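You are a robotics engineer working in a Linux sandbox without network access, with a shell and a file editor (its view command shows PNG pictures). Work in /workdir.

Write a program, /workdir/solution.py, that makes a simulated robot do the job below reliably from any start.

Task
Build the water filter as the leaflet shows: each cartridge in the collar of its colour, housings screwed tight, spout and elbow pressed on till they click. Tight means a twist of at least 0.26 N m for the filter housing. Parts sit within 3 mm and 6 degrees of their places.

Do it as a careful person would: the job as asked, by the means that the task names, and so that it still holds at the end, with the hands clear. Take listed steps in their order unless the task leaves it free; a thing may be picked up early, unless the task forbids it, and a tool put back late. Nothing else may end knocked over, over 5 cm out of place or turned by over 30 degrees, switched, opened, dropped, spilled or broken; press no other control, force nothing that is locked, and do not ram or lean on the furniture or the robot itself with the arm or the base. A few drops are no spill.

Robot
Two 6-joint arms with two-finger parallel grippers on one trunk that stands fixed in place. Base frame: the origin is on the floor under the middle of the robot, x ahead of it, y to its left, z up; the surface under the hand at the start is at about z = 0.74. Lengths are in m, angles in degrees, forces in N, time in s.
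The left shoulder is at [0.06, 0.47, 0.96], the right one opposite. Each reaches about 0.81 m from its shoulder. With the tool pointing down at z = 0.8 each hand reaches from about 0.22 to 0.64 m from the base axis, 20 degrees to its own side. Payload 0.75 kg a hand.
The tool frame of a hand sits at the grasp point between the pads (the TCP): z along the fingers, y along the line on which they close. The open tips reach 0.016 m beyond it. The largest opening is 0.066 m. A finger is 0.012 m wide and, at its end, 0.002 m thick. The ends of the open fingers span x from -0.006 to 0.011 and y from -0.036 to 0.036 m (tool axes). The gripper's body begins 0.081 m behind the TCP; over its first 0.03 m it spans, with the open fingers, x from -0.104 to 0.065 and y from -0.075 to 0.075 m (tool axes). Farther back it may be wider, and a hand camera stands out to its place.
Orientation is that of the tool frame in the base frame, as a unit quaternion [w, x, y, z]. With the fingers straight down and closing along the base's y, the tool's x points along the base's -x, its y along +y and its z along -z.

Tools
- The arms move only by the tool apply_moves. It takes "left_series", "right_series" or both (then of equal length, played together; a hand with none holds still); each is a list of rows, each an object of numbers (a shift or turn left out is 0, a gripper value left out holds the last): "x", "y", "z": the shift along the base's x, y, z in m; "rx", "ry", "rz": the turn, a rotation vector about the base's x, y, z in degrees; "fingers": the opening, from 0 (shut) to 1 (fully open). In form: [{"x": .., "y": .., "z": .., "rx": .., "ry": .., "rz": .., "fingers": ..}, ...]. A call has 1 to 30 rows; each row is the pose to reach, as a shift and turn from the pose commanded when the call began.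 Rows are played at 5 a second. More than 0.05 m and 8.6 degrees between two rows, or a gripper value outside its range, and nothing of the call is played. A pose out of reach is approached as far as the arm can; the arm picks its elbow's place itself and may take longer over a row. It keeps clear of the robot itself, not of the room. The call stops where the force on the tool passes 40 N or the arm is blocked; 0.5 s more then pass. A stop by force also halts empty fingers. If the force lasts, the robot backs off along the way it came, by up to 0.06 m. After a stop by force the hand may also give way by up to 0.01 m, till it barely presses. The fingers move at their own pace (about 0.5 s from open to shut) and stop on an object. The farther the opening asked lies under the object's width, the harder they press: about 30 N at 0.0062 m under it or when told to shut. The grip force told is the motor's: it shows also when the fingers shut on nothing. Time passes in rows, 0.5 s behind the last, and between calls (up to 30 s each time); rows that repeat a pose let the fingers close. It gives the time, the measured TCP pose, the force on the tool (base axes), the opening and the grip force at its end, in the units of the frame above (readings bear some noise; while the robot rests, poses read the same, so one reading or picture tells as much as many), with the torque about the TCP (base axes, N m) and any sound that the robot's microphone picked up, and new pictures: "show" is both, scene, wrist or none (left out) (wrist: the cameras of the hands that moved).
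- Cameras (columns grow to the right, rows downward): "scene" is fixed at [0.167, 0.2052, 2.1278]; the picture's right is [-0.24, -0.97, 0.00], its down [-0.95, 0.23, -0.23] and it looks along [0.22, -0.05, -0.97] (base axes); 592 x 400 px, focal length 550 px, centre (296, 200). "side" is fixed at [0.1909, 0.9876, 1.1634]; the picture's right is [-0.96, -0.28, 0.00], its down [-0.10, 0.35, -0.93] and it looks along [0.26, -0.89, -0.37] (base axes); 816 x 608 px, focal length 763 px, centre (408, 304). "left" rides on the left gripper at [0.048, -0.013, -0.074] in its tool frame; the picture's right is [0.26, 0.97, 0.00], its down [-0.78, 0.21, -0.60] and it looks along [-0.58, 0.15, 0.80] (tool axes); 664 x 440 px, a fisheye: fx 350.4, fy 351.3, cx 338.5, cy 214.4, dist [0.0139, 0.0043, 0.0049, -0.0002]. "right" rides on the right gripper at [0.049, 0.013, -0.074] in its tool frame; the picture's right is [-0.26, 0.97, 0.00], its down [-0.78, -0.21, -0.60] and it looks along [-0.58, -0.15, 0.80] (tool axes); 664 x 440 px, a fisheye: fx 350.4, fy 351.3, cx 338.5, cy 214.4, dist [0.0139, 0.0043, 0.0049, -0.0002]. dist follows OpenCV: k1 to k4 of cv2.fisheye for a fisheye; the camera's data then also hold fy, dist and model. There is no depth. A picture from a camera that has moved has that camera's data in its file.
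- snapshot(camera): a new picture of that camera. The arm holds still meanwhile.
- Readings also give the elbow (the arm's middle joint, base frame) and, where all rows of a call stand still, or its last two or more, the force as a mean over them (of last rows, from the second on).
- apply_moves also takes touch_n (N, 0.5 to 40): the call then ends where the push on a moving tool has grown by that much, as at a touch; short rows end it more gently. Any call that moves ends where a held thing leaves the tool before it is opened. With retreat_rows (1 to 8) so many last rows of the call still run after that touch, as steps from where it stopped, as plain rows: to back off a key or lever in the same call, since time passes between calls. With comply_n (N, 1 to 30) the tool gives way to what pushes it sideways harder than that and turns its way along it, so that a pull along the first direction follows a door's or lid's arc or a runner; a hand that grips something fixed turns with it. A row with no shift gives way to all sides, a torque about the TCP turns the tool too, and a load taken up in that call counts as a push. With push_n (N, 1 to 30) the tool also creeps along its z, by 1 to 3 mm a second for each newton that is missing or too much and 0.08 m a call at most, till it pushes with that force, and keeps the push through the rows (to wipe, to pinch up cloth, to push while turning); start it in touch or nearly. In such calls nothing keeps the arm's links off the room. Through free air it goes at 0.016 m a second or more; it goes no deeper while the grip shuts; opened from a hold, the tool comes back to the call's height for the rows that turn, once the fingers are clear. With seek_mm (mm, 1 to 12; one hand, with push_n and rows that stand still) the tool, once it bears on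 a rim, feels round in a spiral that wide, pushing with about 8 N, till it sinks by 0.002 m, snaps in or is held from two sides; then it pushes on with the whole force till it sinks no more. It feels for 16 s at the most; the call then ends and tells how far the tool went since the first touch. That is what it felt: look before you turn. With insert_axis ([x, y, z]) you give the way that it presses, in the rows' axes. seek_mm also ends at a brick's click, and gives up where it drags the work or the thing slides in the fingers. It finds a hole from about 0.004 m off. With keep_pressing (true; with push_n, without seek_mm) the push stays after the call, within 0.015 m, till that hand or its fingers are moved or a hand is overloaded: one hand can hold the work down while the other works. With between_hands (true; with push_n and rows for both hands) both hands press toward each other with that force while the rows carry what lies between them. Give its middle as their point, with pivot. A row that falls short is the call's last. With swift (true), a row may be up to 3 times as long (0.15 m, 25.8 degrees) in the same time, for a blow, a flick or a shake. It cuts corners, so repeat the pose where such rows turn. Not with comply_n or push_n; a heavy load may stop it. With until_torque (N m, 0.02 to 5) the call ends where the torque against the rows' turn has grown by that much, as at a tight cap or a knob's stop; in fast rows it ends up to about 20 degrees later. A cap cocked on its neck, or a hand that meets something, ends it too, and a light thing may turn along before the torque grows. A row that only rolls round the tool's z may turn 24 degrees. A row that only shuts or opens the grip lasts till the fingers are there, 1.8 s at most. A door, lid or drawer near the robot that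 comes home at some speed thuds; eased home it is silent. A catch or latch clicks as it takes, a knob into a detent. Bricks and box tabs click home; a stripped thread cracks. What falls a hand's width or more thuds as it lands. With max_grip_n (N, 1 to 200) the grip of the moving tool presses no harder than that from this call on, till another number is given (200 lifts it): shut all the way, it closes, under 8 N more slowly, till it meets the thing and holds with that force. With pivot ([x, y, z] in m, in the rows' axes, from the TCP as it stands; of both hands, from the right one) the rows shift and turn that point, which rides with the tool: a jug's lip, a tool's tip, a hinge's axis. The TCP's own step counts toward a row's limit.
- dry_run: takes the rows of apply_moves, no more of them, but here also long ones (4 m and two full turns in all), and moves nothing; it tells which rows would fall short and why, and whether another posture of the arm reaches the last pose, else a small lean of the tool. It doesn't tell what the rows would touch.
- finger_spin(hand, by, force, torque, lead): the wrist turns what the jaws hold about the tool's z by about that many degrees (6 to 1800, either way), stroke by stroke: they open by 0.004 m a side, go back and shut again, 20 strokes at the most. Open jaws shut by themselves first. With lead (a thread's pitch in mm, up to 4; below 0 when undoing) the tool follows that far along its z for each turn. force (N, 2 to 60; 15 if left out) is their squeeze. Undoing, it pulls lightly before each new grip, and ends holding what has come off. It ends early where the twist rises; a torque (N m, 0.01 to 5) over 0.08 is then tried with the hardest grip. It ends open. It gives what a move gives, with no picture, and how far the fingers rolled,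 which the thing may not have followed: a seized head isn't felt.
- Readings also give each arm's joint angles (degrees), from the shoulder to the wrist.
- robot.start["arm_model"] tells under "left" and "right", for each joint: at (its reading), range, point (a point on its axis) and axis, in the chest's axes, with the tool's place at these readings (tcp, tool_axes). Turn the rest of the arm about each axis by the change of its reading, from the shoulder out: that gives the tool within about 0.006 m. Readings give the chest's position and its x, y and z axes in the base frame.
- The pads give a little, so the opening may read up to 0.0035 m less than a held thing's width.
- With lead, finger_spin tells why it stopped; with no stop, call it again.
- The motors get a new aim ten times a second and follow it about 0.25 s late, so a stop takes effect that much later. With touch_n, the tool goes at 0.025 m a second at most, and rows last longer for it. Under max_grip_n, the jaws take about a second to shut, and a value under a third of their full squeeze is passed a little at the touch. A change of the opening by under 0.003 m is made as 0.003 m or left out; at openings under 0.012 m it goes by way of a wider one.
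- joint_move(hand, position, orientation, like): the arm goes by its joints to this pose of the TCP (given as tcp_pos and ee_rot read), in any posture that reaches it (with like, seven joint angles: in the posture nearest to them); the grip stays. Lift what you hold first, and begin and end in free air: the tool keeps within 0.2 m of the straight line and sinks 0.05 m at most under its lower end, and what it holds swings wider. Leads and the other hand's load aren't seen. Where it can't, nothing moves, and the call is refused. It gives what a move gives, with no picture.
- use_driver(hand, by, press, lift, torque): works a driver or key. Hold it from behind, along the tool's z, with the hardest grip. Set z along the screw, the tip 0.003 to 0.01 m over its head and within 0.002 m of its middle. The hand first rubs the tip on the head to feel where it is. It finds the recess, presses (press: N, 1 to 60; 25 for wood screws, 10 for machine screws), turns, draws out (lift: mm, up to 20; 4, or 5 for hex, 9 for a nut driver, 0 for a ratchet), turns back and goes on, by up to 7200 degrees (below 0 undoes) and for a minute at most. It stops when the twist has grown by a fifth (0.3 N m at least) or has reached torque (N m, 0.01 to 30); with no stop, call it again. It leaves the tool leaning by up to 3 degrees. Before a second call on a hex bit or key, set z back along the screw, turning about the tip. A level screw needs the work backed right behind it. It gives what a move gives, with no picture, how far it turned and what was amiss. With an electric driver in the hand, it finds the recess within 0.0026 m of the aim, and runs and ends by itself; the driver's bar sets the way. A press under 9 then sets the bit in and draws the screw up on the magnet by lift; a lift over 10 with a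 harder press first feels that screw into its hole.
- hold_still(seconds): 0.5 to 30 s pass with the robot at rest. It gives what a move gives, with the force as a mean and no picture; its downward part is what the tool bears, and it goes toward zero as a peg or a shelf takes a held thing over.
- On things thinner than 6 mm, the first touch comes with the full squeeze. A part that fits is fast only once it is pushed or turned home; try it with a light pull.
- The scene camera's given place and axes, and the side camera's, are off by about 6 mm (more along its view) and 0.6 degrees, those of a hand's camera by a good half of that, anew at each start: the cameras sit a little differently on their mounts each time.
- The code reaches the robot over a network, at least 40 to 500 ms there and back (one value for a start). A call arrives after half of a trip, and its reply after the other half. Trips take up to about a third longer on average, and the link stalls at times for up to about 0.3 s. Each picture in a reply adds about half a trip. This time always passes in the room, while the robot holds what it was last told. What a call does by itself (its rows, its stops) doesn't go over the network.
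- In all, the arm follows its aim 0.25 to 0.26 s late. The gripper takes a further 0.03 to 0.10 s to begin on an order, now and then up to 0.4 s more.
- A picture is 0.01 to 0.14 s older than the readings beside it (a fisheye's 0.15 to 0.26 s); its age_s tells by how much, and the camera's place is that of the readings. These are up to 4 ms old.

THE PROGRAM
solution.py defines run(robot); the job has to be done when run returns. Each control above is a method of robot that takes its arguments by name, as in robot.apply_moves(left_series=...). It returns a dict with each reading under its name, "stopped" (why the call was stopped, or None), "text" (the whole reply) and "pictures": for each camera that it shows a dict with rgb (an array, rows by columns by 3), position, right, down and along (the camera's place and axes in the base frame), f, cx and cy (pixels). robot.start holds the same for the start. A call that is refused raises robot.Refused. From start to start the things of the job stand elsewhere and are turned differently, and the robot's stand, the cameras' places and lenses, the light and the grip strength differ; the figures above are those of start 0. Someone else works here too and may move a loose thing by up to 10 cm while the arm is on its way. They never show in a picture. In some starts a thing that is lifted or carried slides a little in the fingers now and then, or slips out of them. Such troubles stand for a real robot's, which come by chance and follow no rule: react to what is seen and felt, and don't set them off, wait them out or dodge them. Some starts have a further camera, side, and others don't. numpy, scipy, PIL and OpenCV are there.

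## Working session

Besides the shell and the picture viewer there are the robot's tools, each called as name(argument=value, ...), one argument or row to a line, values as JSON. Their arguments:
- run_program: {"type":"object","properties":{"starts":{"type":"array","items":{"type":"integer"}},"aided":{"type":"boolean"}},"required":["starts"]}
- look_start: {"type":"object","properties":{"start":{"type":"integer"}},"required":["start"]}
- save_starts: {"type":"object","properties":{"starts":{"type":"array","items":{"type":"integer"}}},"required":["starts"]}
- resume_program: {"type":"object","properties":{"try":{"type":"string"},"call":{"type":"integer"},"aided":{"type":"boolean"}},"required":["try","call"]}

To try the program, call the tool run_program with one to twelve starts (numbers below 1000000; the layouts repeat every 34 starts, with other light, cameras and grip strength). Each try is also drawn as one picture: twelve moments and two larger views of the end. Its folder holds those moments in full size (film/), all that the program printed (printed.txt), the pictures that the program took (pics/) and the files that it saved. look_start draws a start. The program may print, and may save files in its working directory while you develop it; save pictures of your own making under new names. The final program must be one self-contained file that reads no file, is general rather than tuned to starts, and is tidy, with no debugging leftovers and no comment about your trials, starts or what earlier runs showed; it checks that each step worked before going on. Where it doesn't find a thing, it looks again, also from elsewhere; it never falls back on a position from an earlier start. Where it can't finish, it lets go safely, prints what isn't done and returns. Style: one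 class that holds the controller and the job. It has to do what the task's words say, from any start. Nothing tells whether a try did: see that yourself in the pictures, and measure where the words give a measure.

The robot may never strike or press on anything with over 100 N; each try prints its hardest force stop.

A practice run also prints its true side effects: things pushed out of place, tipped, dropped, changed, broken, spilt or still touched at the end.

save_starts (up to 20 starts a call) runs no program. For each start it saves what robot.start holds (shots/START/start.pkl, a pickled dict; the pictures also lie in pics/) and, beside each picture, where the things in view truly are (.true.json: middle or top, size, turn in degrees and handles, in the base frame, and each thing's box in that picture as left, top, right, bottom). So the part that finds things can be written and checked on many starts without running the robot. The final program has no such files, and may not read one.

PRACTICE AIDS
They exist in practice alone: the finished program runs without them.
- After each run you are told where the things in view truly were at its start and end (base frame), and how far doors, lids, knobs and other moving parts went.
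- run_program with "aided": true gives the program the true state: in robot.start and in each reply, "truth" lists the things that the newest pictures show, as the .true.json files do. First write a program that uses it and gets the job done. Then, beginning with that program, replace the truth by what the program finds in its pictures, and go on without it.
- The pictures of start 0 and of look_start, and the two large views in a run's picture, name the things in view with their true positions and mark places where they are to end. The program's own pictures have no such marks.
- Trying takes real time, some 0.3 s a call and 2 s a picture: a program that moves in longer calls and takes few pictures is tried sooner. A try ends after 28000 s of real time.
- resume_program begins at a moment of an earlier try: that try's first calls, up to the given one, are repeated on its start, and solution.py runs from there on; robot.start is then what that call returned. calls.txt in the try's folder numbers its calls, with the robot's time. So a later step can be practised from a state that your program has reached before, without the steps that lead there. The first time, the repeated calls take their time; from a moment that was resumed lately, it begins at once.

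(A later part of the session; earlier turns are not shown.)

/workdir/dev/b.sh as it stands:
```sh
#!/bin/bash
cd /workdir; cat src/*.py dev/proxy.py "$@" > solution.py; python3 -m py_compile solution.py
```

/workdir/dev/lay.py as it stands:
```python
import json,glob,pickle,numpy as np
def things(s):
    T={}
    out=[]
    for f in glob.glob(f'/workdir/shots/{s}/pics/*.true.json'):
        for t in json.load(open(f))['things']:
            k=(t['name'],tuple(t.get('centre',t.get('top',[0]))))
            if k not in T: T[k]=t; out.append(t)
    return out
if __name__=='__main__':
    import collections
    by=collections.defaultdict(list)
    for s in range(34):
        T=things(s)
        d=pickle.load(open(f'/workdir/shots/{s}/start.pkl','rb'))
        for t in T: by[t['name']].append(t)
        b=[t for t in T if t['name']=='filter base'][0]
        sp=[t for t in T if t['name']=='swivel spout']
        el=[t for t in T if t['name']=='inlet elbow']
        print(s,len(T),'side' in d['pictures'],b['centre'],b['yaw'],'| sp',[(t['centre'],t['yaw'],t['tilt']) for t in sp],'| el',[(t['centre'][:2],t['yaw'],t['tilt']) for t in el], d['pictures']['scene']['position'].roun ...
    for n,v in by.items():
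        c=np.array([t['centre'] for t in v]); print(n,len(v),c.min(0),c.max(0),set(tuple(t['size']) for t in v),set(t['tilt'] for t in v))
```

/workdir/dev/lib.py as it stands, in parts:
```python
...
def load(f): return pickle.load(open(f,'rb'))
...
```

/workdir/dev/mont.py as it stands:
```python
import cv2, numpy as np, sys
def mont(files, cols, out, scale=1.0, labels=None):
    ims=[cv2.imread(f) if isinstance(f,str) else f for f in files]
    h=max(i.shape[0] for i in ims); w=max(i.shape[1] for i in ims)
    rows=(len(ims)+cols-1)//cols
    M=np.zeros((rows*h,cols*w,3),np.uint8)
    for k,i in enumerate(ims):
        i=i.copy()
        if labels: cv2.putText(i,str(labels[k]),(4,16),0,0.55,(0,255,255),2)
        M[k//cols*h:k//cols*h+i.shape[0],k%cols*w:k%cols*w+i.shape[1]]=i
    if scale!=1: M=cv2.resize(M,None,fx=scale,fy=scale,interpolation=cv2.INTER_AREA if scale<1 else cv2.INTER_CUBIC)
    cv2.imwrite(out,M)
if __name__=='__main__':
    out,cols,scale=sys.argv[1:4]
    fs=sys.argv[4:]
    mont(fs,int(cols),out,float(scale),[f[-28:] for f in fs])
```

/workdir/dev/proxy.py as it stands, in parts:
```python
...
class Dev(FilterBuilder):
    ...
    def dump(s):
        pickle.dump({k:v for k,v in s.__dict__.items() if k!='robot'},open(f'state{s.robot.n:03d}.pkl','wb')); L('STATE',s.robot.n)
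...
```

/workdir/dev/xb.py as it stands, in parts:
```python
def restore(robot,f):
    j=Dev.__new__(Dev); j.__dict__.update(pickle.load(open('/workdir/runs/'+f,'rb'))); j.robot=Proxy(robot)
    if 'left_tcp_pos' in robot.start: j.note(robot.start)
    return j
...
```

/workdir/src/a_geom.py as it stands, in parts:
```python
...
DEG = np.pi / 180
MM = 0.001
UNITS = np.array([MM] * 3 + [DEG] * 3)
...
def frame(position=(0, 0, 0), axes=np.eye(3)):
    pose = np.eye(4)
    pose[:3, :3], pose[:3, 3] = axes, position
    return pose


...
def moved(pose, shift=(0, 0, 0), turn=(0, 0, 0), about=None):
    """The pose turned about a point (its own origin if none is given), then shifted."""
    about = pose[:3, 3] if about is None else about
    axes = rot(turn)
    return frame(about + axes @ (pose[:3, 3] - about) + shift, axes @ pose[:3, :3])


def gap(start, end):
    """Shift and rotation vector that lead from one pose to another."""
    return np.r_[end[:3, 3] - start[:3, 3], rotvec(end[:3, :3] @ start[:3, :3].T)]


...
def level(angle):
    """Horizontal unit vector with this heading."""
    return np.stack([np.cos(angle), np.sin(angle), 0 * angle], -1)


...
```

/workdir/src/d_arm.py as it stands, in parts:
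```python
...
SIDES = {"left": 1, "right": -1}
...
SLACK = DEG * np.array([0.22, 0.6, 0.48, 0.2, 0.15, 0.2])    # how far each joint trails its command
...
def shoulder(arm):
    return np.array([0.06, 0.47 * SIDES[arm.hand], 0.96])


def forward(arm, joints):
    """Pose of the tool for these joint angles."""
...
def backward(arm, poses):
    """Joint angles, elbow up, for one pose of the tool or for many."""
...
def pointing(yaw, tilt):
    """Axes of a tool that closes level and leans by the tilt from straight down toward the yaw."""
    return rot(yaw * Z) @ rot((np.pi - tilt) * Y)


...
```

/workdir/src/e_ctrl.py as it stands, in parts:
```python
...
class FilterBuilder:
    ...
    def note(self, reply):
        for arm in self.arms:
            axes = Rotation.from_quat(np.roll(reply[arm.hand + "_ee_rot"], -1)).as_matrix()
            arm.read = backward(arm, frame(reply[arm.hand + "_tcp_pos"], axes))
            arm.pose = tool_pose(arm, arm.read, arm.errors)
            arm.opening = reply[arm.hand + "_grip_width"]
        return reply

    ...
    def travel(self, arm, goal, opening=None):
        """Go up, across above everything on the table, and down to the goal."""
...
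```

```bash
cd /workdir; cat runs/007_start2/log.txt | cut -c1-150; ls runs/007_start2/pics; tail -2 runs/007_start2/calls.txt; python3 dev/mont.py dev/a.png 4 0.6 runs/007_start2/pics/*left.png
```

```text
  [1] apply_ l 24  t127 5.3s [338.9 407.8 801.9] F [1.0, 0.3, 3.4] Mz 0.08 w65.9/0 
  [2] snap left 2.4s
seal found 0.9999977946281433 0.782608695652174 [ 0.3  0.5  0.2  0.  -0.3 -0. ]
  [3] apply_ l 4  t130 2.4s [345.3 404.3 757.2] F [-4.9, 2.9, 3.5] Mz -0.16 w65.9/0 
  [4] apply_ l 2  t131 1.9s [343.8 405.  758. ] F [6.3, -3.9, -4.7] Mz 0.15 w65.9/0 
miss [-0.2 -0.3  0.9 -0.1 -0.3 -0.3]
  [5] apply_ l 1 {'max_grip_n': 3} t135 7.2s [342.9 405.5 758.3] F [2.5, -1.8, 0.3] Mz 0.02 w32.5/4 
  [6] snap left 3.0s
inhand 0.4072164948453608 [ -3.4   1.7  10.4  33.  -18.7   6.6] at [345.2 407.3 729.8] [-8.3 34.3]
   truth ('housing seal', [0.34, 0.406, 0.743], -105.0, 0, [0.056, 0.056, 0.006])
base 0.0 [0. 0. 0. 0. 0. 0.]
   truth ('filter base', [0.459, 0.104, 0.763], -88.0, 0, [0.33, 0.092, 0.046])
  [7] apply_ l 27  t142 12.1s [455.5 168.1 815.2] F [-0.1, -0.1, 2.5] Mz -0.04 w32.5/4 
  [8] snap left 3.3s
inhand 0.6631016042780749 [-1.6 -0.1  2.3  3.3 -1.4  0.6] at [459.  187.9 789. ] [1.1 2.8]
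   truth ('housing seal', [0.452, 0.179, 0.803], -129.0, 39, [0.056, 0.056, 0.006])
base 0.945273631840796 [-0.2  0.4 -0.8  0.1 -0.1 -0.1]
   truth ('filter base', [0.459, 0.104, 0.763], -88.0, 0, [0.33, 0.092, 0.046])
  [9] apply_ l 2  t144 3.0s [454.8 165.6 803.8] F [-10.6, 13.3, 3.1] Mz -0.08 w32.5/3 
  [10] apply_ l 2  t146 2.1s [454.7 162.8 802.8] F [1.5, -1.2, 1.9] Mz 0.01 w32.5/4 
  [11] apply_ l 2  t147 2.0s [453.  164.5 801.1] F [8.5, -9.5, -4.7] Mz -0.07 w32.5/3 
  [12] apply_ l 2  t148 2.4s [452.3 164.6 799.9] F [4.7, -3.5, -3.9] Mz -0.14 w32.5/4 
  [13] snap left 2.5s
inhand 0.6577540106951871 [-0.3  0.   0.3 -0.5  0.2  0.2] at [455.7 186.2 774.5] [ 0.3 -0.7]
   truth ('housing seal', [0.448, 0.177, 0.789], -129.0, 42, [0.056, 0.056, 0.006])
base 0.9811320754716981 [-0.3  0.4 -0.5  0.   0.1 -0.1]
   truth ('filter base', [0.459, 0.104, 0.763], -88.0, 0, [0.33, 0.092, 0.046])
  [14] apply_ l 1 {'max_grip_n': 200} t150 3.2s [459.2 173.8 809.8] F [6.7, -1.7, 2.1] Mz -0.11 w64.7/0 
  [15] apply_ l 3  t152 2.8s [450.2 135.4 835.8] F [-10.5, 12.0, 2.1] Mz 0.04 w65.5/0  left hand out of reach, approached as far as the arm can: row 2
  [16] snap left 2.3s
   truth ('housing seal', [0.455, 0.186, 0.769], -127.0, 0, [0.056, 0.056, 0.006])
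  [17] apply_ l 24  t158 6.7s [316.7 243.3 812.9] F [-0.4, -1.7, 3.5] Mz 0.04 w65.5/0 
  [18] snap left 2.3s
seal found 1.0 0.9767441860465116 [ 0.4  0.2 -0.3 -0.1 -0.1 -0.1]
  [19] apply_ l 4  t161 2.2s [325.7 235.4 758.1] F [-3.3, 5.8, 3.4] Mz 0.02 w65.5/0 
  [20] apply_ l 2  t162 1.7s [326.1 235.  757.8] F [3.0, -1.6, 0.9] Mz 0.02 w65.7/0 
  [21] apply_ l 2  t163 1.5s [321.8 236.  758.1] F [4.9, -3.1, -6.3] Mz -0.03 w65.5/0 
  [22] apply_ l 2  t165 1.3s [325.2 232.5 758.7] F [-3.5, 2.0, 3.3] Mz -0.04 w65.5/0 
miss [ 0.6 -2.5  0.6 -0.1 -0.2 -0.3]
  [23] apply_ l 1 {'max_grip_n': 8} t168 6.0s [326.9 232.3 758.7] F [-2.9, 2.0, 1.9] Mz -0.04 w29.4/6 
  [24] snap left 2.9s
inhand 0.28125 [ -1.6   1.2   7.9  34.1 -15.4   4. ] at [327.8 235.5 732.5] [12.2 31.6]
   truth ('housing seal', [0.323, 0.236, 0.743], -82.0, 0, [0.056, 0.056, 0.006])
base 0.795774647887324 [ 1.1  0.3  0.4 -0.1 -0.4 -0.4]
   truth ('filter base', [0.459, 0.104, 0.763], -88.0, 0, [0.33, 0.092, 0.046])
  [25] apply_ l 25  t175 11.6s [454.5  86.8 814.5] F [1.2, -1.0, 3.3] Mz -0.05 w29.4/6 
  [26] snap left 2.7s
inhand 0.5691489361702128 [-5.3  1.2 10.8  4.5 -5.8 -0.2] at [465.3 108.3 782.4] [0.3 5.8]
   truth ('housing seal', [0.451, 0.101, 0.801], -74.0, 37, [0.056, 0.056, 0.006])
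base 0.7761194029850746 [-0.5  1.4 -2.4  0.3 -0.1 -0. ]
   truth ('filter base', [0.459, 0.104, 0.763], -88.0, 0, [0.33, 0.092, 0.046])
  [27] apply_ l 3  t178 4.4s [448.2  81.  807.1] F [-9.7, 15.6, 1.6] Mz -0.03 w29.4/6 
  [28] apply_ l 2  t179 3.1s [448.4  81.1 807.1] F [-9.9, 16.5, 2.8] Mz -0.05 w29.4/6  left hand out of reach, approached as far as the arm can: row 1
  [29] apply_ l 2  t180 2.1s [448.2  80.9 806.9] F [-6.4, 9.7, 2.5] Mz 0.01 w29.4/6 
  [30] apply_ l 2  t181 2.2s [448.3  80.6 806.7] F [-2.8, 4.9, 2.5] Mz 0.05 w29.4/6 
  [31] snap left 2.5s
inhand 0.3968253968253968 [-0.5  0.2  1.  -0.6 -0.2 -0.1] at [459.1 105.2 777.1] [-1.  -0.1]
   truth ('housing seal', [0.444, 0.095, 0.795], -68.0, 42, [0.056, 0.056, 0.006])
base 0.8631178707224335 [-0.1  0.6 -0.9  0.3 -0.  -0.1]
   truth ('filter base', [0.459, 0.104, 0.763], -88.0, 0, [0.33, 0.092, 0.046])
  [32] apply_ l 1 {'max_grip_n': 200} t184 4.7s [448.6  80.  807.9] F [4.0, -6.7, 0.2] Mz 0.06 w65.9/0 
  [33] apply_ l 3  t185 2.0s [444.7  79.5 811.2] F [-5.5, 8.7, 1.3] Mz 0.01 w65.9/0  left hand out of reach, approached as far as the arm can: row 1 (
  [34] snap left 2.2s
   truth ('housing seal', [0.458, 0.103, 0.769], -86.0, 0, [0.056, 0.056, 0.006])
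STATE 34
  [35] apply_ l 18  t191 5.2s [557.4 318.9 878.8] F [-2.6, 0.8, 0.7] Mz 0.02 w65.9/0 
  [36] snap left 2.7s
sediment found 0.4741780459880829 0.36 [-0.4  0.4  4.1 -0.4  0.  14.7]
  [37] apply_ l 3  t193 2.0s [568.  316.3 845.3] F [1.1, -1.2, 3.3] Mz 0.09 w65.9/0 
  [38] apply_ l 2  t194 1.3s [569.4 317.5 844.1] F [-11.6, 3.4, 0.1] Mz -0.05 w65.9/0 
miss [0.2 0.6 0.4 0.2 0.2 0.1]
  [39] apply_ l 1 {'max_grip_n': 200} t196 3.2s [570.1 318.2 844.3] F [-8.9, 2.2, 1.5] Mz -0.01 w39.3/33 
  [40] apply_ l 15  t200 8.0s [460.8 185.1 901.7] F [1.3, -0.5, 2.1] Mz -0.07 w39.3/33 
  [41] snap left 2.8s
inhand 0.4785276073619632 [ 0.7  0.4 -6.9 -0.2 -1.2  0.2] at [457.5 187.5 808.1] [-1.3  0.4]
   truth ('sediment cartridge', [0.46, 0.186, 0.854], 69.0, 0, [0.041, 0.041, 0.111])
base 0.8502994011976048 [-0.   0.7 -0.3  0.1  0.   0.1]
   truth ('filter base', [0.459, 0.104, 0.763], -88.0, 0, [0.33, 0.092, 0.046])
  [42] apply_ l 3  t203 3.9s [461.9 181.8 883.8] F [-6.5, 5.0, 3.8] Mz -0.09 w39.3/33 
  [43] apply_ l 2  t204 3.5s [461.6 181.9 879.5] F [-7.7, 5.2, -0.3] Mz -0.01 w39.3/33 
  [44] apply_ l 2  t205 3.0s [462.1 182.2 879.1] F [9.6, -6.9, -2.2] Mz -0.06 w39.3/33 
  [45] apply_ l 2  t206 3.3s [461.8 182.2 879.2] F [6.1, -4.3, -4.3] Mz -0.04 w39.3/33 
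STATE 45
  [46] apply_ l 8  t209 7.8s [463.  181.  870.4] F [0.4, -1.8, 14.6] Mz -0.01 w39.3/33 
  [47] snap left 3.4s
inhand 0.519774011299435 [ 5.8  0.9 -1.4 -0.5  3.7  0.2] at [455.2 187.1 777.3] [ 1.6 -2.2]
   truth ('sediment cartridge', [0.459, 0.183, 0.823], 69.0, 4, [0.041, 0.041, 0.111])
base 0.8713826366559485 [ 0.9  0.7 -0.5  0.3 -0.2  0.5]
   truth ('filter base', [0.459, 0.104, 0.763], -88.0, 0, [0.33, 0.092, 0.046])
  [48] apply_ l 1 {'max_grip_n': 200} t212 6.9s [463.2 180.5 870.7] F [-1.5, 0.8, -1.0] Mz -0.09 w65.9/0 
  [49] apply_ l 3  t214 2.5s [454.6 186.  908.6] F [-0.1, 0.4, -4.8] Mz 0.06 w65.9/0 
  [50] snap left 2.5s
   truth ('sediment cartridge', [0.456, 0.186, 0.821], 69.0, 0, [0.041, 0.041, 0.111])
STATE 50
053_left.json
053_left.png
058_left.json
058_left.png
061_left.json
061_left.png
066_left.json
066_left.png
070_left.json
070_left.png
072_left.json
072_left.png
080_left.json
080_left.png
082_left.json
082_left.png
088_left.json
088_left.png
091_left.json
091_left.png
094_left.json
094_left.png
099_left.json
099_left.png
106_left.json
106_left.png
110_left.json
110_left.png
83 213.8 s apply_moves
84 214.2 s snapshot
```

View /workdir/dev/a.png

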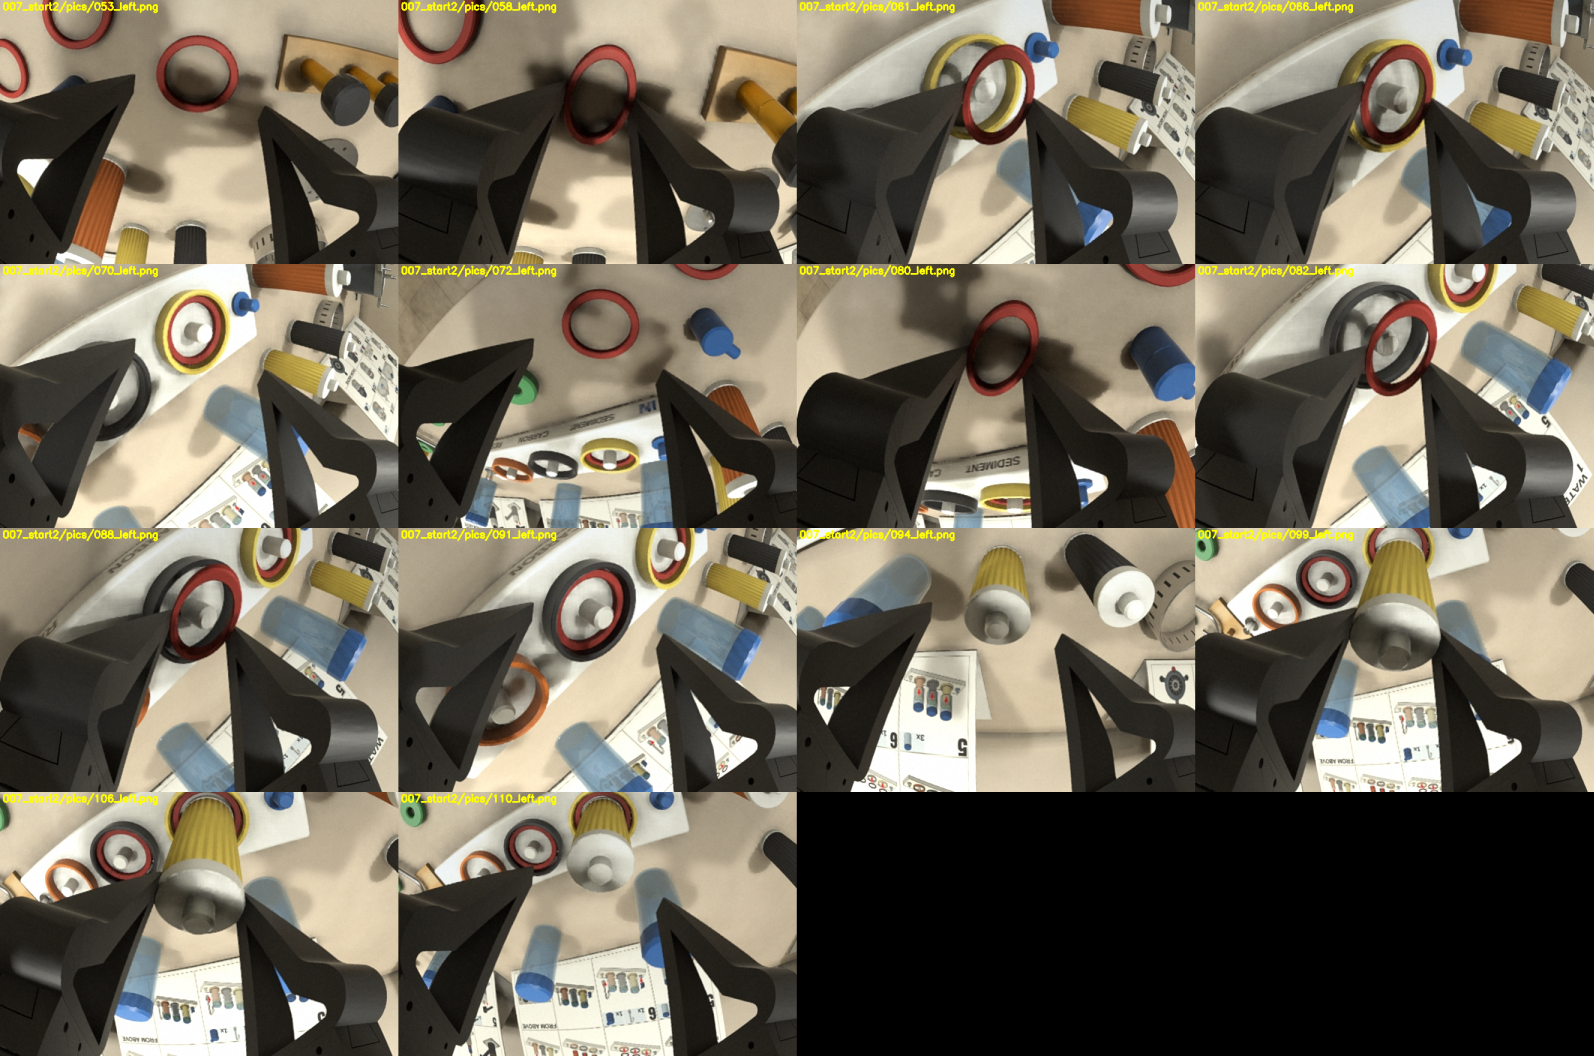

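```bash
cd /workdir && cat > dev/x3.py <<'EOF'
def run(robot):
    j=restore(robot,'006_start2/state034.pkl'); D=[]
    for a in j.arms:
        y=-SIDES[a.hand]*20*DEG; j.travel(a,frame(shoulder(a)+.52*level(y)-.02*Z,pointing(y,15*DEG)))
    def c(tag,*rows):
        R=[dict(zip(('x','y','z','rx','ry','rz'),map(float,r))) for r in rows]
        r=j.note(j.robot.apply_moves(left_series=R,right_series=R)); D.append((tag,rows,[a.read for a in j.arms],{k:v for k,v in r.items() if k!='pictures'}))
    O=np.zeros(6); e=np.eye(6)
    for _ in range(6): c('still',O)
    for _ in range(5):
        for s in(1,-1): c('z%+d'%s,s*e[2]*.015,s*e[2]*.03,s*e[2]*.03)
    for _ in range(6): c('ret',e[2]*.015,e[2]*.03,e[2]*.03,e[2]*.015,O,O)
    for s in(1,-1):
        for _ in range(9): c('x%+d'%s,s*e[0]*.001,s*e[0]*.001)
    for s in(1,-1):
        for _ in range(6): c('y%+d'%s,s*e[1]*.001,s*e[1]*.001)
    for _ in range(3):
        for s in(1,-1): c('big%+d'%s,*[s*np.array([-.15,0,.1,0,0,60])*k/8 for k in(1,2,3,4,5,6,7,8,8)])
    for _ in range(3): c('still',O,O,O,O,O)
    pickle.dump(D,open('D.pkl','wb'))
EOF
dev/b.sh dev/xb.py dev/x3.py
cat > dev/t16.py <<'EOF'
exec(open('/workdir/dev/lib.py').read())
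D=load(sorted(glob.glob('runs/*/D.pkl'))[-1]); A=[SimpleNamespace(hand=h) for h in SIDES]
f=lambda v,p:' '.join(('%5.'+str(p)+'f')%x for x in v)
for tag,rows,q,r in D:
    print('%-5s'%tag,f(gap(forward(A[0],D[0][2][0]),forward(A[0],q[0]))/UNITS,1),'|',f((q[0]-D[0][2][0])/DEG,2),'|',f(r['left_contact_force'],0),'||',f(gap(forward(A[1],D[0][2][1]),forward(A[1],q[1]))/UNITS,1))
EOF
```

```text
(no output)
```

resume_program(
  try="006_start2",
  call=34,
  aided=true,
)

```text
start 2: the program ran to its end; ended at 232 s after 63 calls; force stops 0; side effects: none; picture: runs/008_start2/film.png
truly, at the start (base frame, m): filter base middle [0.459, 0.104, 0.763], turned -88.0 degrees; housing seal middle [0.341, 0.406, 0.743], turned -105.0 degrees; sediment cartridge middle [0.568, 0.318, 0.795], turned 88.0 degrees; centring ring middle [0.343, 0.137, 0.746], turned -102.0 degrees; housing seal middle [0.324, 0.237, 0.743], turned -84.0 degrees; carbon cartridge middle [0.551, 0.399, 0.795], turned -113.0 degrees; centring ring middle [0.329, -0.042, 0.746], turned 153.0 degrees; housing seal middle [0.289, 0.325, 0.743], turned -88.0 degrees; resin cartridge middle [0.436, 0.317, 0.795], turned -106.0 degrees; centring ring middle [0.384, -0.214, 0.746], turned -116.0 degrees; filter housing middle [0.576, 0.214, 0.798], turned -114.0 degrees; filter housing middle [0.619, 0.019, 0.798], turned -121.0 degrees; filter housing middle [0.571, -0.21, 0.798], turned 109.0 degrees; inlet elbow middle [0.355, 0.314, 0.755], turned -53.0 degrees; swivel spout middle [0.381, -0.178, 0.752], turned 77.0 degrees; knurled clamp nut middle [0.393, -0.285, 0.753], turned -90.0 degrees
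truly, at the end (base frame, m): filter base middle [0.459, 0.104, 0.763], turned -88.0 degrees; housing seal middle [0.341, 0.406, 0.743], turned -105.0 degrees; sediment cartridge middle [0.568, 0.318, 0.795], turned 88.0 degrees; centring ring middle [0.343, 0.137, 0.746], turned -102.0 degrees; housing seal middle [0.324, 0.237, 0.743], turned -84.0 degrees; carbon cartridge middle [0.551, 0.399, 0.795], turned -113.0 degrees; centring ring middle [0.329, -0.042, 0.746], turned 153.0 degrees; housing seal middle [0.289, 0.325, 0.743], turned -88.0 degrees; resin cartridge middle [0.436, 0.317, 0.795], turned -106.0 degrees; centring ring middle [0.384, -0.214, 0.746], turned -116.0 degrees; filter housing middle [0.576, 0.214, 0.798], turned -114.0 degrees; filter housing middle [0.619, 0.019, 0.798], turned -121.0 degrees; filter housing middle [0.571, -0.21, 0.798], turned 109.0 degrees; inlet elbow middle [0.355, 0.314, 0.755], turned -53.0 degrees; swivel spout middle [0.381, -0.178, 0.752], turned 77.0 degrees; worn cartridge middle [0.588, -0.285, 0.776], turned -90.0 degrees
```

```bash
cd /workdir && python3 dev/t16.py | tr -s ' '
```

```text
still 0.0 0.0 0.0 0.0 0.0 0.0 | 0.00 0.00 0.00 0.00 0.00 0.00 | -5 3 0 || 0.0 0.0 0.0 0.0 0.0 0.0
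still 0.1 -0.0 0.0 0.0 0.0 -0.0 | 0.00 0.02 -0.03 -0.00 0.01 0.01 | -5 3 -0 || 0.2 0.1 0.1 0.0 -0.0 0.0
still 0.1 -0.1 0.0 0.0 0.0 0.0 | -0.01 0.02 -0.04 0.00 0.02 -0.01 | -5 3 1 || 0.6 0.3 0.1 0.1 -0.1 0.0
still 0.2 -0.1 0.0 -0.0 -0.0 -0.0 | -0.00 0.04 -0.07 0.00 0.03 -0.00 | -5 2 1 || 0.8 0.4 0.2 0.1 -0.1 0.0
still 0.3 -0.2 0.0 0.0 0.0 -0.0 | -0.01 0.07 -0.11 0.00 0.04 -0.01 | -5 2 1 || 0.9 0.4 0.3 0.1 -0.1 0.0
still 0.4 -0.2 0.0 0.0 0.0 -0.0 | -0.01 0.09 -0.14 0.00 0.05 -0.00 | -4 2 0 || 1.1 0.5 0.4 0.1 -0.2 0.1
z+1 0.2 -0.1 16.4 0.6 1.2 0.2 | -0.07 0.03 -3.49 0.13 4.76 -0.15 | 1 -1 -5 || 0.4 0.8 17.5 -0.4 1.1 0.1
z-1 3.0 -1.3 3.7 -0.1 -0.6 -0.0 | -0.06 0.08 -0.77 0.12 0.11 -0.07 | 3 -0 4 || 3.8 1.7 5.4 0.2 -0.9 0.1
z+1 -0.4 -0.1 15.9 0.6 1.3 0.1 | -0.08 0.01 -3.38 0.10 4.79 -0.04 | 0 -0 -5 || 0.7 0.8 18.0 -0.4 1.0 0.1
z-1 2.3 -1.4 3.1 -0.1 -0.6 -0.0 | -0.10 -0.01 -0.50 0.13 -0.06 -0.12 | 2 -1 3 || 4.1 2.2 6.7 0.2 -1.0 0.1
z+1 0.8 -0.5 17.8 0.5 1.2 0.2 | -0.04 0.09 -3.87 -0.01 5.06 -0.07 | -2 2 -4 || 1.1 1.2 19.1 -0.4 0.9 0.1
z-1 3.3 -1.6 3.8 -0.1 -0.7 -0.0 | -0.09 0.08 -0.77 0.15 0.00 -0.11 | 1 -0 4 || 3.9 2.0 5.7 0.3 -1.0 -0.0
z+1 0.0 -0.2 15.8 0.6 1.3 0.1 | -0.08 0.10 -3.50 0.10 4.82 -0.04 | 2 1 -5 || 0.6 1.0 18.8 -0.4 1.0 0.1
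z-1 2.6 -1.1 2.5 -0.1 -0.5 -0.0 | -0.04 0.13 -0.62 0.09 0.03 -0.05 | 3 -0 2 || 4.0 2.2 6.4 0.3 -1.0 -0.0
z+1 -0.5 -0.4 16.1 0.6 1.3 0.2 | -0.12 0.01 -3.42 0.12 4.84 -0.23 | 1 -0 -5 || 0.4 1.3 18.9 -0.4 1.0 0.1
z-1 3.0 -1.6 3.9 -0.3 -0.7 0.1 | -0.06 0.01 -0.67 0.03 -0.05 -0.15 | 1 -0 4 || 4.3 2.4 6.8 0.3 -1.0 -0.0
ret 2.4 -1.6 2.5 -0.2 -0.4 0.1 | -0.07 0.12 -0.61 -0.01 0.03 -0.17 | 2 0 4 || 3.8 2.2 5.8 0.2 -0.9 -0.0
ret 2.8 -1.7 3.5 -0.2 -0.7 -0.0 | -0.07 0.00 -0.58 0.01 -0.13 -0.05 | 2 -0 3 || 4.3 2.4 6.1 0.3 -1.0 -0.0
ret 2.8 -1.7 3.3 -0.3 -0.7 0.1 | -0.08 0.01 -0.55 0.03 -0.16 -0.18 | 1 -0 4 || 4.8 2.6 6.2 0.3 -1.0 -0.0
ret 3.0 -1.8 3.6 -0.3 -0.7 0.1 | -0.08 0.04 -0.66 0.03 -0.09 -0.18 | 2 -0 3 || 4.6 2.6 5.8 0.3 -1.0 -0.0
ret 3.0 -1.8 3.8 -0.3 -0.7 0.1 | -0.08 0.03 -0.68 0.03 -0.05 -0.18 | 1 -1 2 || 4.6 2.6 5.9 0.2 -0.9 -0.0
ret 2.5 -1.7 3.1 -0.2 -0.5 0.1 | -0.08 0.05 -0.59 0.01 -0.03 -0.20 | 3 -1 4 || 4.7 2.6 6.1 0.2 -0.9 -0.0
x+1 2.4 -1.6 2.0 -0.1 -0.3 0.1 | -0.11 0.23 -0.71 0.11 0.15 -0.26 | -4 1 2 || 4.4 2.3 5.4 0.2 -0.8 0.1
x+1 2.4 -1.3 0.2 -0.1 -0.2 0.1 | -0.07 0.37 -0.61 0.08 0.01 -0.21 | -7 2 1 || 4.3 2.3 3.7 0.2 -0.8 -0.0
x+1 1.8 -1.2 -1.2 -0.0 0.0 0.1 | -0.07 0.47 -0.53 0.03 0.06 -0.19 | -10 3 -2 || 3.9 2.4 1.6 0.2 -0.4 -0.0
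x+1 2.6 -1.4 -1.6 -0.0 0.0 0.1 | -0.05 0.65 -0.74 0.03 0.09 -0.18 | -11 4 -1 || 4.0 2.2 0.7 0.2 -0.3 0.0
x+1 3.9 -1.7 -1.3 -0.0 0.0 0.1 | -0.03 0.89 -1.20 0.02 0.31 -0.15 | -10 4 -2 || 4.5 2.6 -0.1 0.1 -0.1 0.0
x+1 4.7 -2.0 -1.4 -0.0 0.0 0.1 | -0.03 1.06 -1.46 0.02 0.40 -0.14 | -11 3 -0 || 5.7 2.8 0.2 0.1 -0.1 0.0
x+1 5.6 -2.5 -1.8 -0.0 -0.0 -0.0 | -0.05 1.28 -1.74 0.01 0.46 -0.04 | -10 4 -1 || 6.0 2.8 0.4 0.1 -0.1 0.0
x+1 6.5 -2.7 -1.4 0.0 0.0 0.0 | -0.03 1.44 -2.08 -0.00 0.64 -0.02 | -10 3 -1 || 7.1 3.1 0.2 0.1 -0.1 0.0
x+1 7.4 -2.7 -1.8 0.0 0.0 -0.0 | 0.01 1.62 -2.31 -0.01 0.68 0.03 | -11 3 -1 || 8.1 3.4 0.5 0.1 -0.1 0.0
x-1 7.5 -2.6 -1.8 0.0 0.0 -0.0 | 0.02 1.63 -2.33 -0.02 0.69 0.05 | -4 1 -0 || 8.3 3.4 0.5 0.1 -0.2 0.0
x-1 7.7 -2.6 -1.8 0.0 0.0 -0.0 | 0.03 1.67 -2.39 -0.02 0.71 0.06 | 2 -1 1 || 8.5 3.4 0.6 0.1 -0.2 0.0
x-1 7.6 -2.5 -1.9 0.0 0.0 -0.0 | 0.04 1.65 -2.33 -0.02 0.68 0.06 | 3 -1 1 || 9.0 3.5 0.7 0.2 -0.3 0.0
x-1 7.5 -2.7 -2.6 -0.0 -0.0 -0.0 | 0.01 1.68 -2.25 -0.01 0.56 0.03 | 7 -3 2 || 9.0 3.4 0.5 0.2 -0.3 0.0
x-1 6.4 -2.1 -4.5 0.0 0.2 -0.0 | 0.05 1.69 -1.91 -0.06 0.45 0.08 | 9 -3 1 || 8.2 3.1 -0.6 0.2 -0.3 0.0
x-1 5.6 -1.7 -5.9 0.1 0.3 -0.0 | 0.07 1.66 -1.61 -0.08 0.28 0.10 | 10 -4 1 || 7.2 2.9 -2.3 0.0 -0.0 0.0
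x-1 4.9 -1.7 -6.7 0.1 0.6 -0.0 | 0.05 1.71 -1.58 -0.12 0.42 0.10 | 10 -3 1 || 5.6 2.3 -4.4 -0.0 0.1 -0.0
x-1 4.2 -1.3 -7.6 0.1 0.6 0.0 | 0.07 1.62 -1.25 -0.12 0.20 0.09 | 11 -4 0 || 5.3 2.2 -4.8 -0.0 0.1 -0.0
x-1 1.9 -0.7 -9.2 0.3 0.8 -0.1 | 0.01 1.41 -0.61 -0.03 0.02 0.11 | 13 -5 -1 || 3.7 1.7 -7.0 -0.2 0.4 -0.0
y+1 1.8 -0.7 -9.2 0.1 0.7 -0.1 | 0.05 1.31 -0.43 -0.15 -0.19 0.19 | 12 -3 -0 || 3.5 1.7 -7.0 -0.2 0.4 -0.0
y+1 1.7 -0.7 -9.1 0.1 0.7 -0.1 | 0.04 1.29 -0.41 -0.15 -0.19 0.18 | 10 -4 -1 || 3.4 1.9 -6.9 -0.2 0.4 -0.0
y+1 1.2 -0.2 -9.3 0.1 0.7 -0.1 | 0.08 1.17 -0.19 -0.15 -0.30 0.22 | 12 -5 -1 || 2.9 2.9 -6.6 -0.1 0.5 0.0
y+1 1.1 -0.1 -9.2 0.1 0.7 -0.1 | 0.09 1.14 -0.16 -0.16 -0.30 0.23 | 9 -5 -1 || 2.8 3.8 -6.6 -0.1 0.5 0.0
y+1 1.0 1.0 -9.4 0.1 0.7 -0.1 | 0.21 1.07 0.01 -0.19 -0.39 0.36 | 12 -5 -1 || 2.7 3.9 -6.4 -0.1 0.5 0.0
y+1 1.4 2.2 -8.6 0.1 0.7 0.0 | 0.35 1.01 -0.05 -0.21 -0.28 0.40 | 11 -6 -0 || 2.2 5.5 -6.2 -0.1 0.4 -0.0
y-1 1.3 2.4 -8.5 0.1 0.7 0.0 | 0.37 0.97 -0.01 -0.22 -0.28 0.42 | 8 -4 -2 || 2.3 5.6 -6.0 -0.1 0.4 -0.0
y-1 1.3 2.4 -8.4 0.1 0.7 0.0 | 0.37 0.97 -0.02 -0.22 -0.26 0.43 | 8 -3 -2 || 2.3 5.7 -5.8 -0.1 0.4 -0.0
y-1 1.1 2.5 -8.3 0.1 0.7 0.0 | 0.38 0.92 0.04 -0.22 -0.28 0.43 | 4 -1 -2 || 2.3 5.6 -5.4 -0.1 0.4 -0.0
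y-1 1.0 2.3 -8.0 0.1 0.7 0.0 | 0.35 0.90 0.01 -0.21 -0.23 0.40 | 2 1 -2 || 2.3 5.5 -5.4 -0.0 0.2 -0.0
y-1 1.0 2.2 -7.8 0.1 0.7 0.1 | 0.33 0.89 -0.02 -0.19 -0.19 0.26 | 2 -0 -3 || 2.4 5.5 -5.3 -0.0 0.2 -0.0
y-1 1.0 1.5 -7.6 0.2 0.7 0.1 | 0.20 0.94 -0.13 -0.03 -0.10 0.07 | 1 -0 -2 || 2.5 5.0 -5.1 -0.1 0.2 -0.0
big+1 -144.9 -2.0 98.0 1.8 -0.6 60.0 | -14.96 -21.11 11.70 13.83 22.51 -76.16 | 6 -4 1 || -141.9 2.1 100.5 1.3 0.7 59.8
big-1 -1.9 -1.9 -1.4 0.3 0.3 0.0 | -0.37 0.09 0.07 0.30 0.22 -0.49 | -10 3 -1 || 0.1 3.8 1.3 0.1 -0.3 0.6
big+1 -144.2 -2.2 99.3 1.6 -0.9 60.0 | -15.02 -21.19 11.60 14.04 22.42 -76.24 | 9 -5 2 || -141.7 1.1 101.2 1.2 0.6 59.6
big-1 -1.3 -2.0 -1.2 0.2 0.1 -0.2 | -0.31 0.05 0.14 0.16 -0.04 -0.15 | -10 3 -1 || -0.5 4.4 0.9 0.1 -0.5 0.8
big+1 -144.2 -2.4 99.2 1.6 -0.9 59.6 | -15.01 -21.26 11.70 13.98 22.25 -75.88 | 7 -4 0 || -142.1 1.6 101.0 1.6 0.4 59.6
big-1 -2.3 -1.7 -2.1 0.1 -0.0 -0.1 | -0.34 -0.17 0.69 0.22 -0.49 -0.32 | -10 2 -1 || -0.4 2.9 0.2 -0.1 -0.2 0.8
still -1.8 -1.8 -2.0 0.1 -0.0 -0.1 | -0.33 -0.08 0.52 0.21 -0.41 -0.31 | -9 3 -0 || 0.4 3.1 0.5 -0.1 -0.2 0.8
still -1.6 -2.0 -1.6 0.1 -0.1 -0.1 | -0.35 -0.12 0.52 0.24 -0.49 -0.34 | -8 3 -0 || 0.8 3.1 0.7 -0.1 -0.3 0.8
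still -1.3 -2.1 -1.5 0.1 -0.1 -0.1 | -0.35 -0.06 0.42 0.24 -0.44 -0.34 | -7 2 1 || 1.0 3.0 0.7 -0.1 -0.3 0.8
```

```bash
cd /workdir && cat > dev/t16.py <<'EOF'
exec(open('/workdir/dev/lib.py').read())
D=load(sorted(glob.glob('runs/*/D.pkl'))[-1]); A=[SimpleNamespace(hand=h) for h in SIDES]
f=lambda v,p:' '.join(('%5.'+str(p)+'f')%x for x in v)
for k,a in enumerate(A):
    def sim(x):
        C=moved(forward(a,D[0][2][k]),x[:3]*MM,x[3:6]*DEG); q=D[0][2][k]; out=[]; S=[]
        for i,(tag,rows,Q,r) in enumerate(D[1:]):
            for w in rows:
                c=backward(a,moved(C,w[:3],w[3:]*DEG)); q=np.clip(q,c-x[6:12]*DEG,c+x[6:12]*DEG)
            C=moved(C,w[:3],w[3:]*DEG); q=q+(c-q)*x[12]; out.append((Q[k]-q)/DEG); S.append(np.r_[(c-Q[k])/DEG,gap(forward(a,q),forward(a,Q[k]))/UNITS]); q=Q[k]
        return np.array(out),np.array(S)
    r=least_squares(lambda x:sim(x)[0].ravel(),np.r_[np.zeros(6),SLACK/DEG,.02]); o,S=sim(r.x); print(r.x,o.std(0),S[:,6:].std(0))
    if k==0:
        for d,s in list(zip(D[1:],S))[::2]: print('%-5s'%d[0],f(s[:6],2),'|',f(s[6:9],1))
EOF
python3 dev/t16.py; python3 - <<'EOF'
import pickle
for d in ('2','7','10'):
  L=pickle.load(open(f'/workdir/runs/005_start{d}/log.pkl','rb'))
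  for i,l in enumerate(L):
    ex=[x for x in l[2]['text'].split('\n') if not x.startswith(('clock','left_','right_','chest','left joints','right joints'))]
    if ex and l[0]!='snapshot': print(d,i,str(ex)[:200])
EOF
grep -h "out of reach" runs/007_start2/log.txt | cut -c80-400
```

```text
[ 1.98 -2.45  2.65 -0.06 -0.66 -0.15  0.22  1.35  0.59 -0.16  0.12  0.22  0.1 ] [0.08 0.26 0.19 0.22 0.19 0.08] [0.64 0.56 2.54 0.25 0.26 0.07]
still -0.26 -0.03 -0.37  0.24 -0.24 -0.18 |  -0.4   0.4  -0.3
still -0.25 -0.05 -0.33  0.23 -0.26 -0.17 |  -0.5   0.4  -0.4
still -0.25 -0.10 -0.26  0.23 -0.28 -0.17 |  -0.5   0.4  -0.4
z-1   -0.20 -0.09  0.37  0.12 -0.34 -0.11 |  -1.4   0.9  -1.7
z-1   -0.15 -0.00  0.11  0.10 -0.17 -0.05 |  -2.0   0.9  -2.4
z-1   -0.17 -0.09  0.37  0.09 -0.23 -0.06 |  -1.1   0.4  -1.0
z-1   -0.21 -0.14  0.23  0.14 -0.26 -0.12 |  -1.7   1.1  -2.3
z-1   -0.20 -0.02  0.27  0.21 -0.18 -0.02 |  -1.2   1.0  -1.6
ret   -0.18 -0.01  0.18  0.22 -0.10 -0.13 |  -1.6   0.5  -2.5
ret   -0.17 -0.05  0.26  0.20 -0.14  0.00 |  -1.4   0.5  -2.4
ret   -0.17 -0.06  0.19  0.22 -0.20  0.02 |  -1.9   0.6  -2.9
x+1   -0.10 -0.02 -0.38  0.13 -0.02  0.13 |  -0.2   0.6  -1.9
x+1   -0.03  0.06 -0.83  0.15  0.13  0.21 |  -1.3   0.6  -3.2
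x+1    0.04  0.02 -0.72  0.13  0.06  0.28 |  -1.1   0.4  -2.5
x+1    0.12  0.01 -0.70  0.12  0.05  0.25 |  -1.0   0.5  -2.3
x-1    0.06 -0.19 -0.46  0.14  0.00  0.19 |  -0.1   0.1  -0.4
x-1   -0.04 -0.57  0.15  0.17 -0.23  0.07 |  -0.5   0.2  -0.6
x-1   -0.13 -0.97  0.33  0.24 -0.22 -0.05 |  -1.3   0.6  -2.1
x-1   -0.22 -1.36  0.59  0.33 -0.43 -0.18 |  -1.0  -0.0  -1.6
x-1   -0.26 -1.42  0.21  0.27 -0.25 -0.28 |  -2.0   1.0  -3.8
y+1   -0.07 -1.43  0.24  0.32 -0.13 -0.11 |  -0.4  -0.4  -1.9
y+1    0.12 -1.42  0.20  0.26 -0.11  0.10 |  -0.3  -0.3  -1.9
y+1    0.08 -1.42  0.31  0.25 -0.22  0.18 |   0.1   0.8  -1.4
y-1   -0.17 -1.25  0.07  0.32 -0.15 -0.10 |  -0.3  -0.3  -1.0
y-1   -0.37 -1.04 -0.19  0.38 -0.09 -0.32 |   0.1   0.9  -0.8
y-1   -0.46 -0.95 -0.26  0.26 -0.13 -0.25 |   0.6   1.9  -0.8
big-1  0.12 -0.10 -0.46 -0.06 -0.45  0.31 |  -0.9   1.8 -11.9
big-1  0.06 -0.06 -0.53  0.07 -0.19 -0.02 |  -0.3   1.7 -11.7
big-1  0.08  0.16 -1.08  0.02  0.26  0.15 |  -1.3   2.0 -12.6
still  0.09  0.11 -0.92 -0.01  0.26  0.17 |  -1.2   0.6  -1.7
[ 3.47  2.43  3.8   0.86 -0.59 -0.21  0.57  1.18  0.63 -0.71  0.13  0.31  0.1 ] [0.04 0.21 0.18 0.21 0.16 0.16] [0.57 0.81 2.03 0.21 0.2  0.16]
65.5/0  left hand out of reach, approached as far as the arm can: row 2 (row 2: joint 2 at its end (1 is at the shoulder); short by 0.008 m and 0.0 degrees)
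29.4/6  left hand out of reach, approached as far as the arm can: row 1 (row 1: joint 2 at its end (1 is at the shoulder); short by 0.006 m and 1.0 degrees)
.9/0  left hand out of reach, approached as far as the arm can: row 1 (row 1: joint 2 at its end (1 is at the shoulder); short by 0.018 m and 0.0 degrees)
```

```bash
cd /workdir && python3 - <<'EOF'
import cv2,sys
sys.path.insert(0,'dev'); from mont import mont
r=lambda n,x,y,w,h,z:cv2.resize(cv2.imread(f'runs/007_start2/pics/{n}_left.png')[y:y+h,x:x+w],None,fx=z,fy=z,interpolation=cv2.INTER_CUBIC)
mont([r('094',260,0,350,200,2.2),r('061',440,0,224,260,1.6)],2,'dev/a.png')
EOF
cat dev/t9.py | head -30
```

```text
exec(open('/workdir/dev/lib.py').read())
from scipy.spatial import cKDTree
F=load('dev/fits2.pkl'); V=[]
for f,(T,W) in list(F.items())[::2]+list(F.items())[-9:]:
    c=load(f); v=View(c,W@inv(T)); h=c['cam']; q=c['state'][h+'_ee_rot']
    dark=cv2.dilate(cv2.morphologyEx((v.log.max(2)<-.7).astype(np.uint8),cv2.MORPH_OPEN,np.ones((25,25),np.uint8)),np.ones((15,15),np.uint8)); v.open*=1-dark
    B,s=fit([v],BASE,W,[9]*6); v.pose=W@inv(B)@v.pose; v.rgb=None; V.append((v,c['truth']))
models={'seal':(lambda p,c:[upright('red',p[3],p[0],p[1],p[2])],[6,27.8,22.6,0]),
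'centring':(lambda p,c:[upright('green',p[3],p[0],p[1],p[2])],[12,23,8,0]),
'filter housing':(lambda p,c:[upright('glass',0,p[0],p[1]),upright('blue',p[0],p[2],p[3])],[97,26,117,28]),
'elbow':(lambda p,c:[upright('blue',0,p[0],p[1]),Tube('blue',(0,0,p[2]),(0,p[3],p[2]),p[4])],[30,11.5,21,26.5,4]),
'cartridge':(lambda p,c:[upright('plain',0,p[0],p[1]),upright(c,p[0],p[2],p[3]),upright('white',p[2],p[4],p[5]),upright('white',p[4],p[6],p[7])],[5,20.5,95,18.8,102,19,111,6.5])}
for name,(mk,p) in models.items():
    p=np.array(p,float)
    for it in range(3):
        H=np.eye(len(p))*5; g=np.zeros(len(p)); sup=[]; off=[]
        for v,tr in V:
            for t in tr:
                if name not in t['name'] or 'carbon' in t['name']: continue
                T=tpose(t); col='yellow' if 'sed' in t['name'] else 'orange'
                if norm(T[:3,3]-v.eye)>.33 or v.at(v.open,apply(T,np.array([[0,0,0],[0,0,t['size'][2]]]))).min()<1: continue
                S=mk(p,col); T2,s=fit([v],S,T,[5,5,.7,.3,.3,3 if name=='elbow' else 0],spans=(6,3)); sup.append(s)
                if s<.4: continue
                off.append(gap(T,T2)[:3]/MM)
                P,N,C=outline(S,T2,v.eye); e,n,_,ok=v.edges(apply(T2,P),N@T2[:3,:3].T,C,3); e,n,C=e[ok],n[ok],C[ok]
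                def res(x):
                    TT=moved(T2,[x[-2]*MM,x[-1]*MM,0]); P,N,CC=outline(mk(p+x[:-2],col),TT,v.eye,spacing=.003); u=v.project(apply(TT,P)); return ((u[cKDTree(u).query(e)[1]]-e)*n).sum(1)
                r=res(np.zeros(len(p)+2)); J=np.array([(res(d*.15)-res(-d*.15))/.3 for d in np.eye(len(p)+2)]).T; w=1/(1+(r/.8)**2)*(abs(J).max(1)<4)
                A,Bm=J[:,-2:],J[:,:-2]; Bp=Bm-A@np.linalg.solve(A.T*w@A+.3*np.eye(2),A.T*w@Bm); H+=Bp.T*w@Bp; g+=Bp.T*w@r
        p-=np.linalg.solve(H,g)
```

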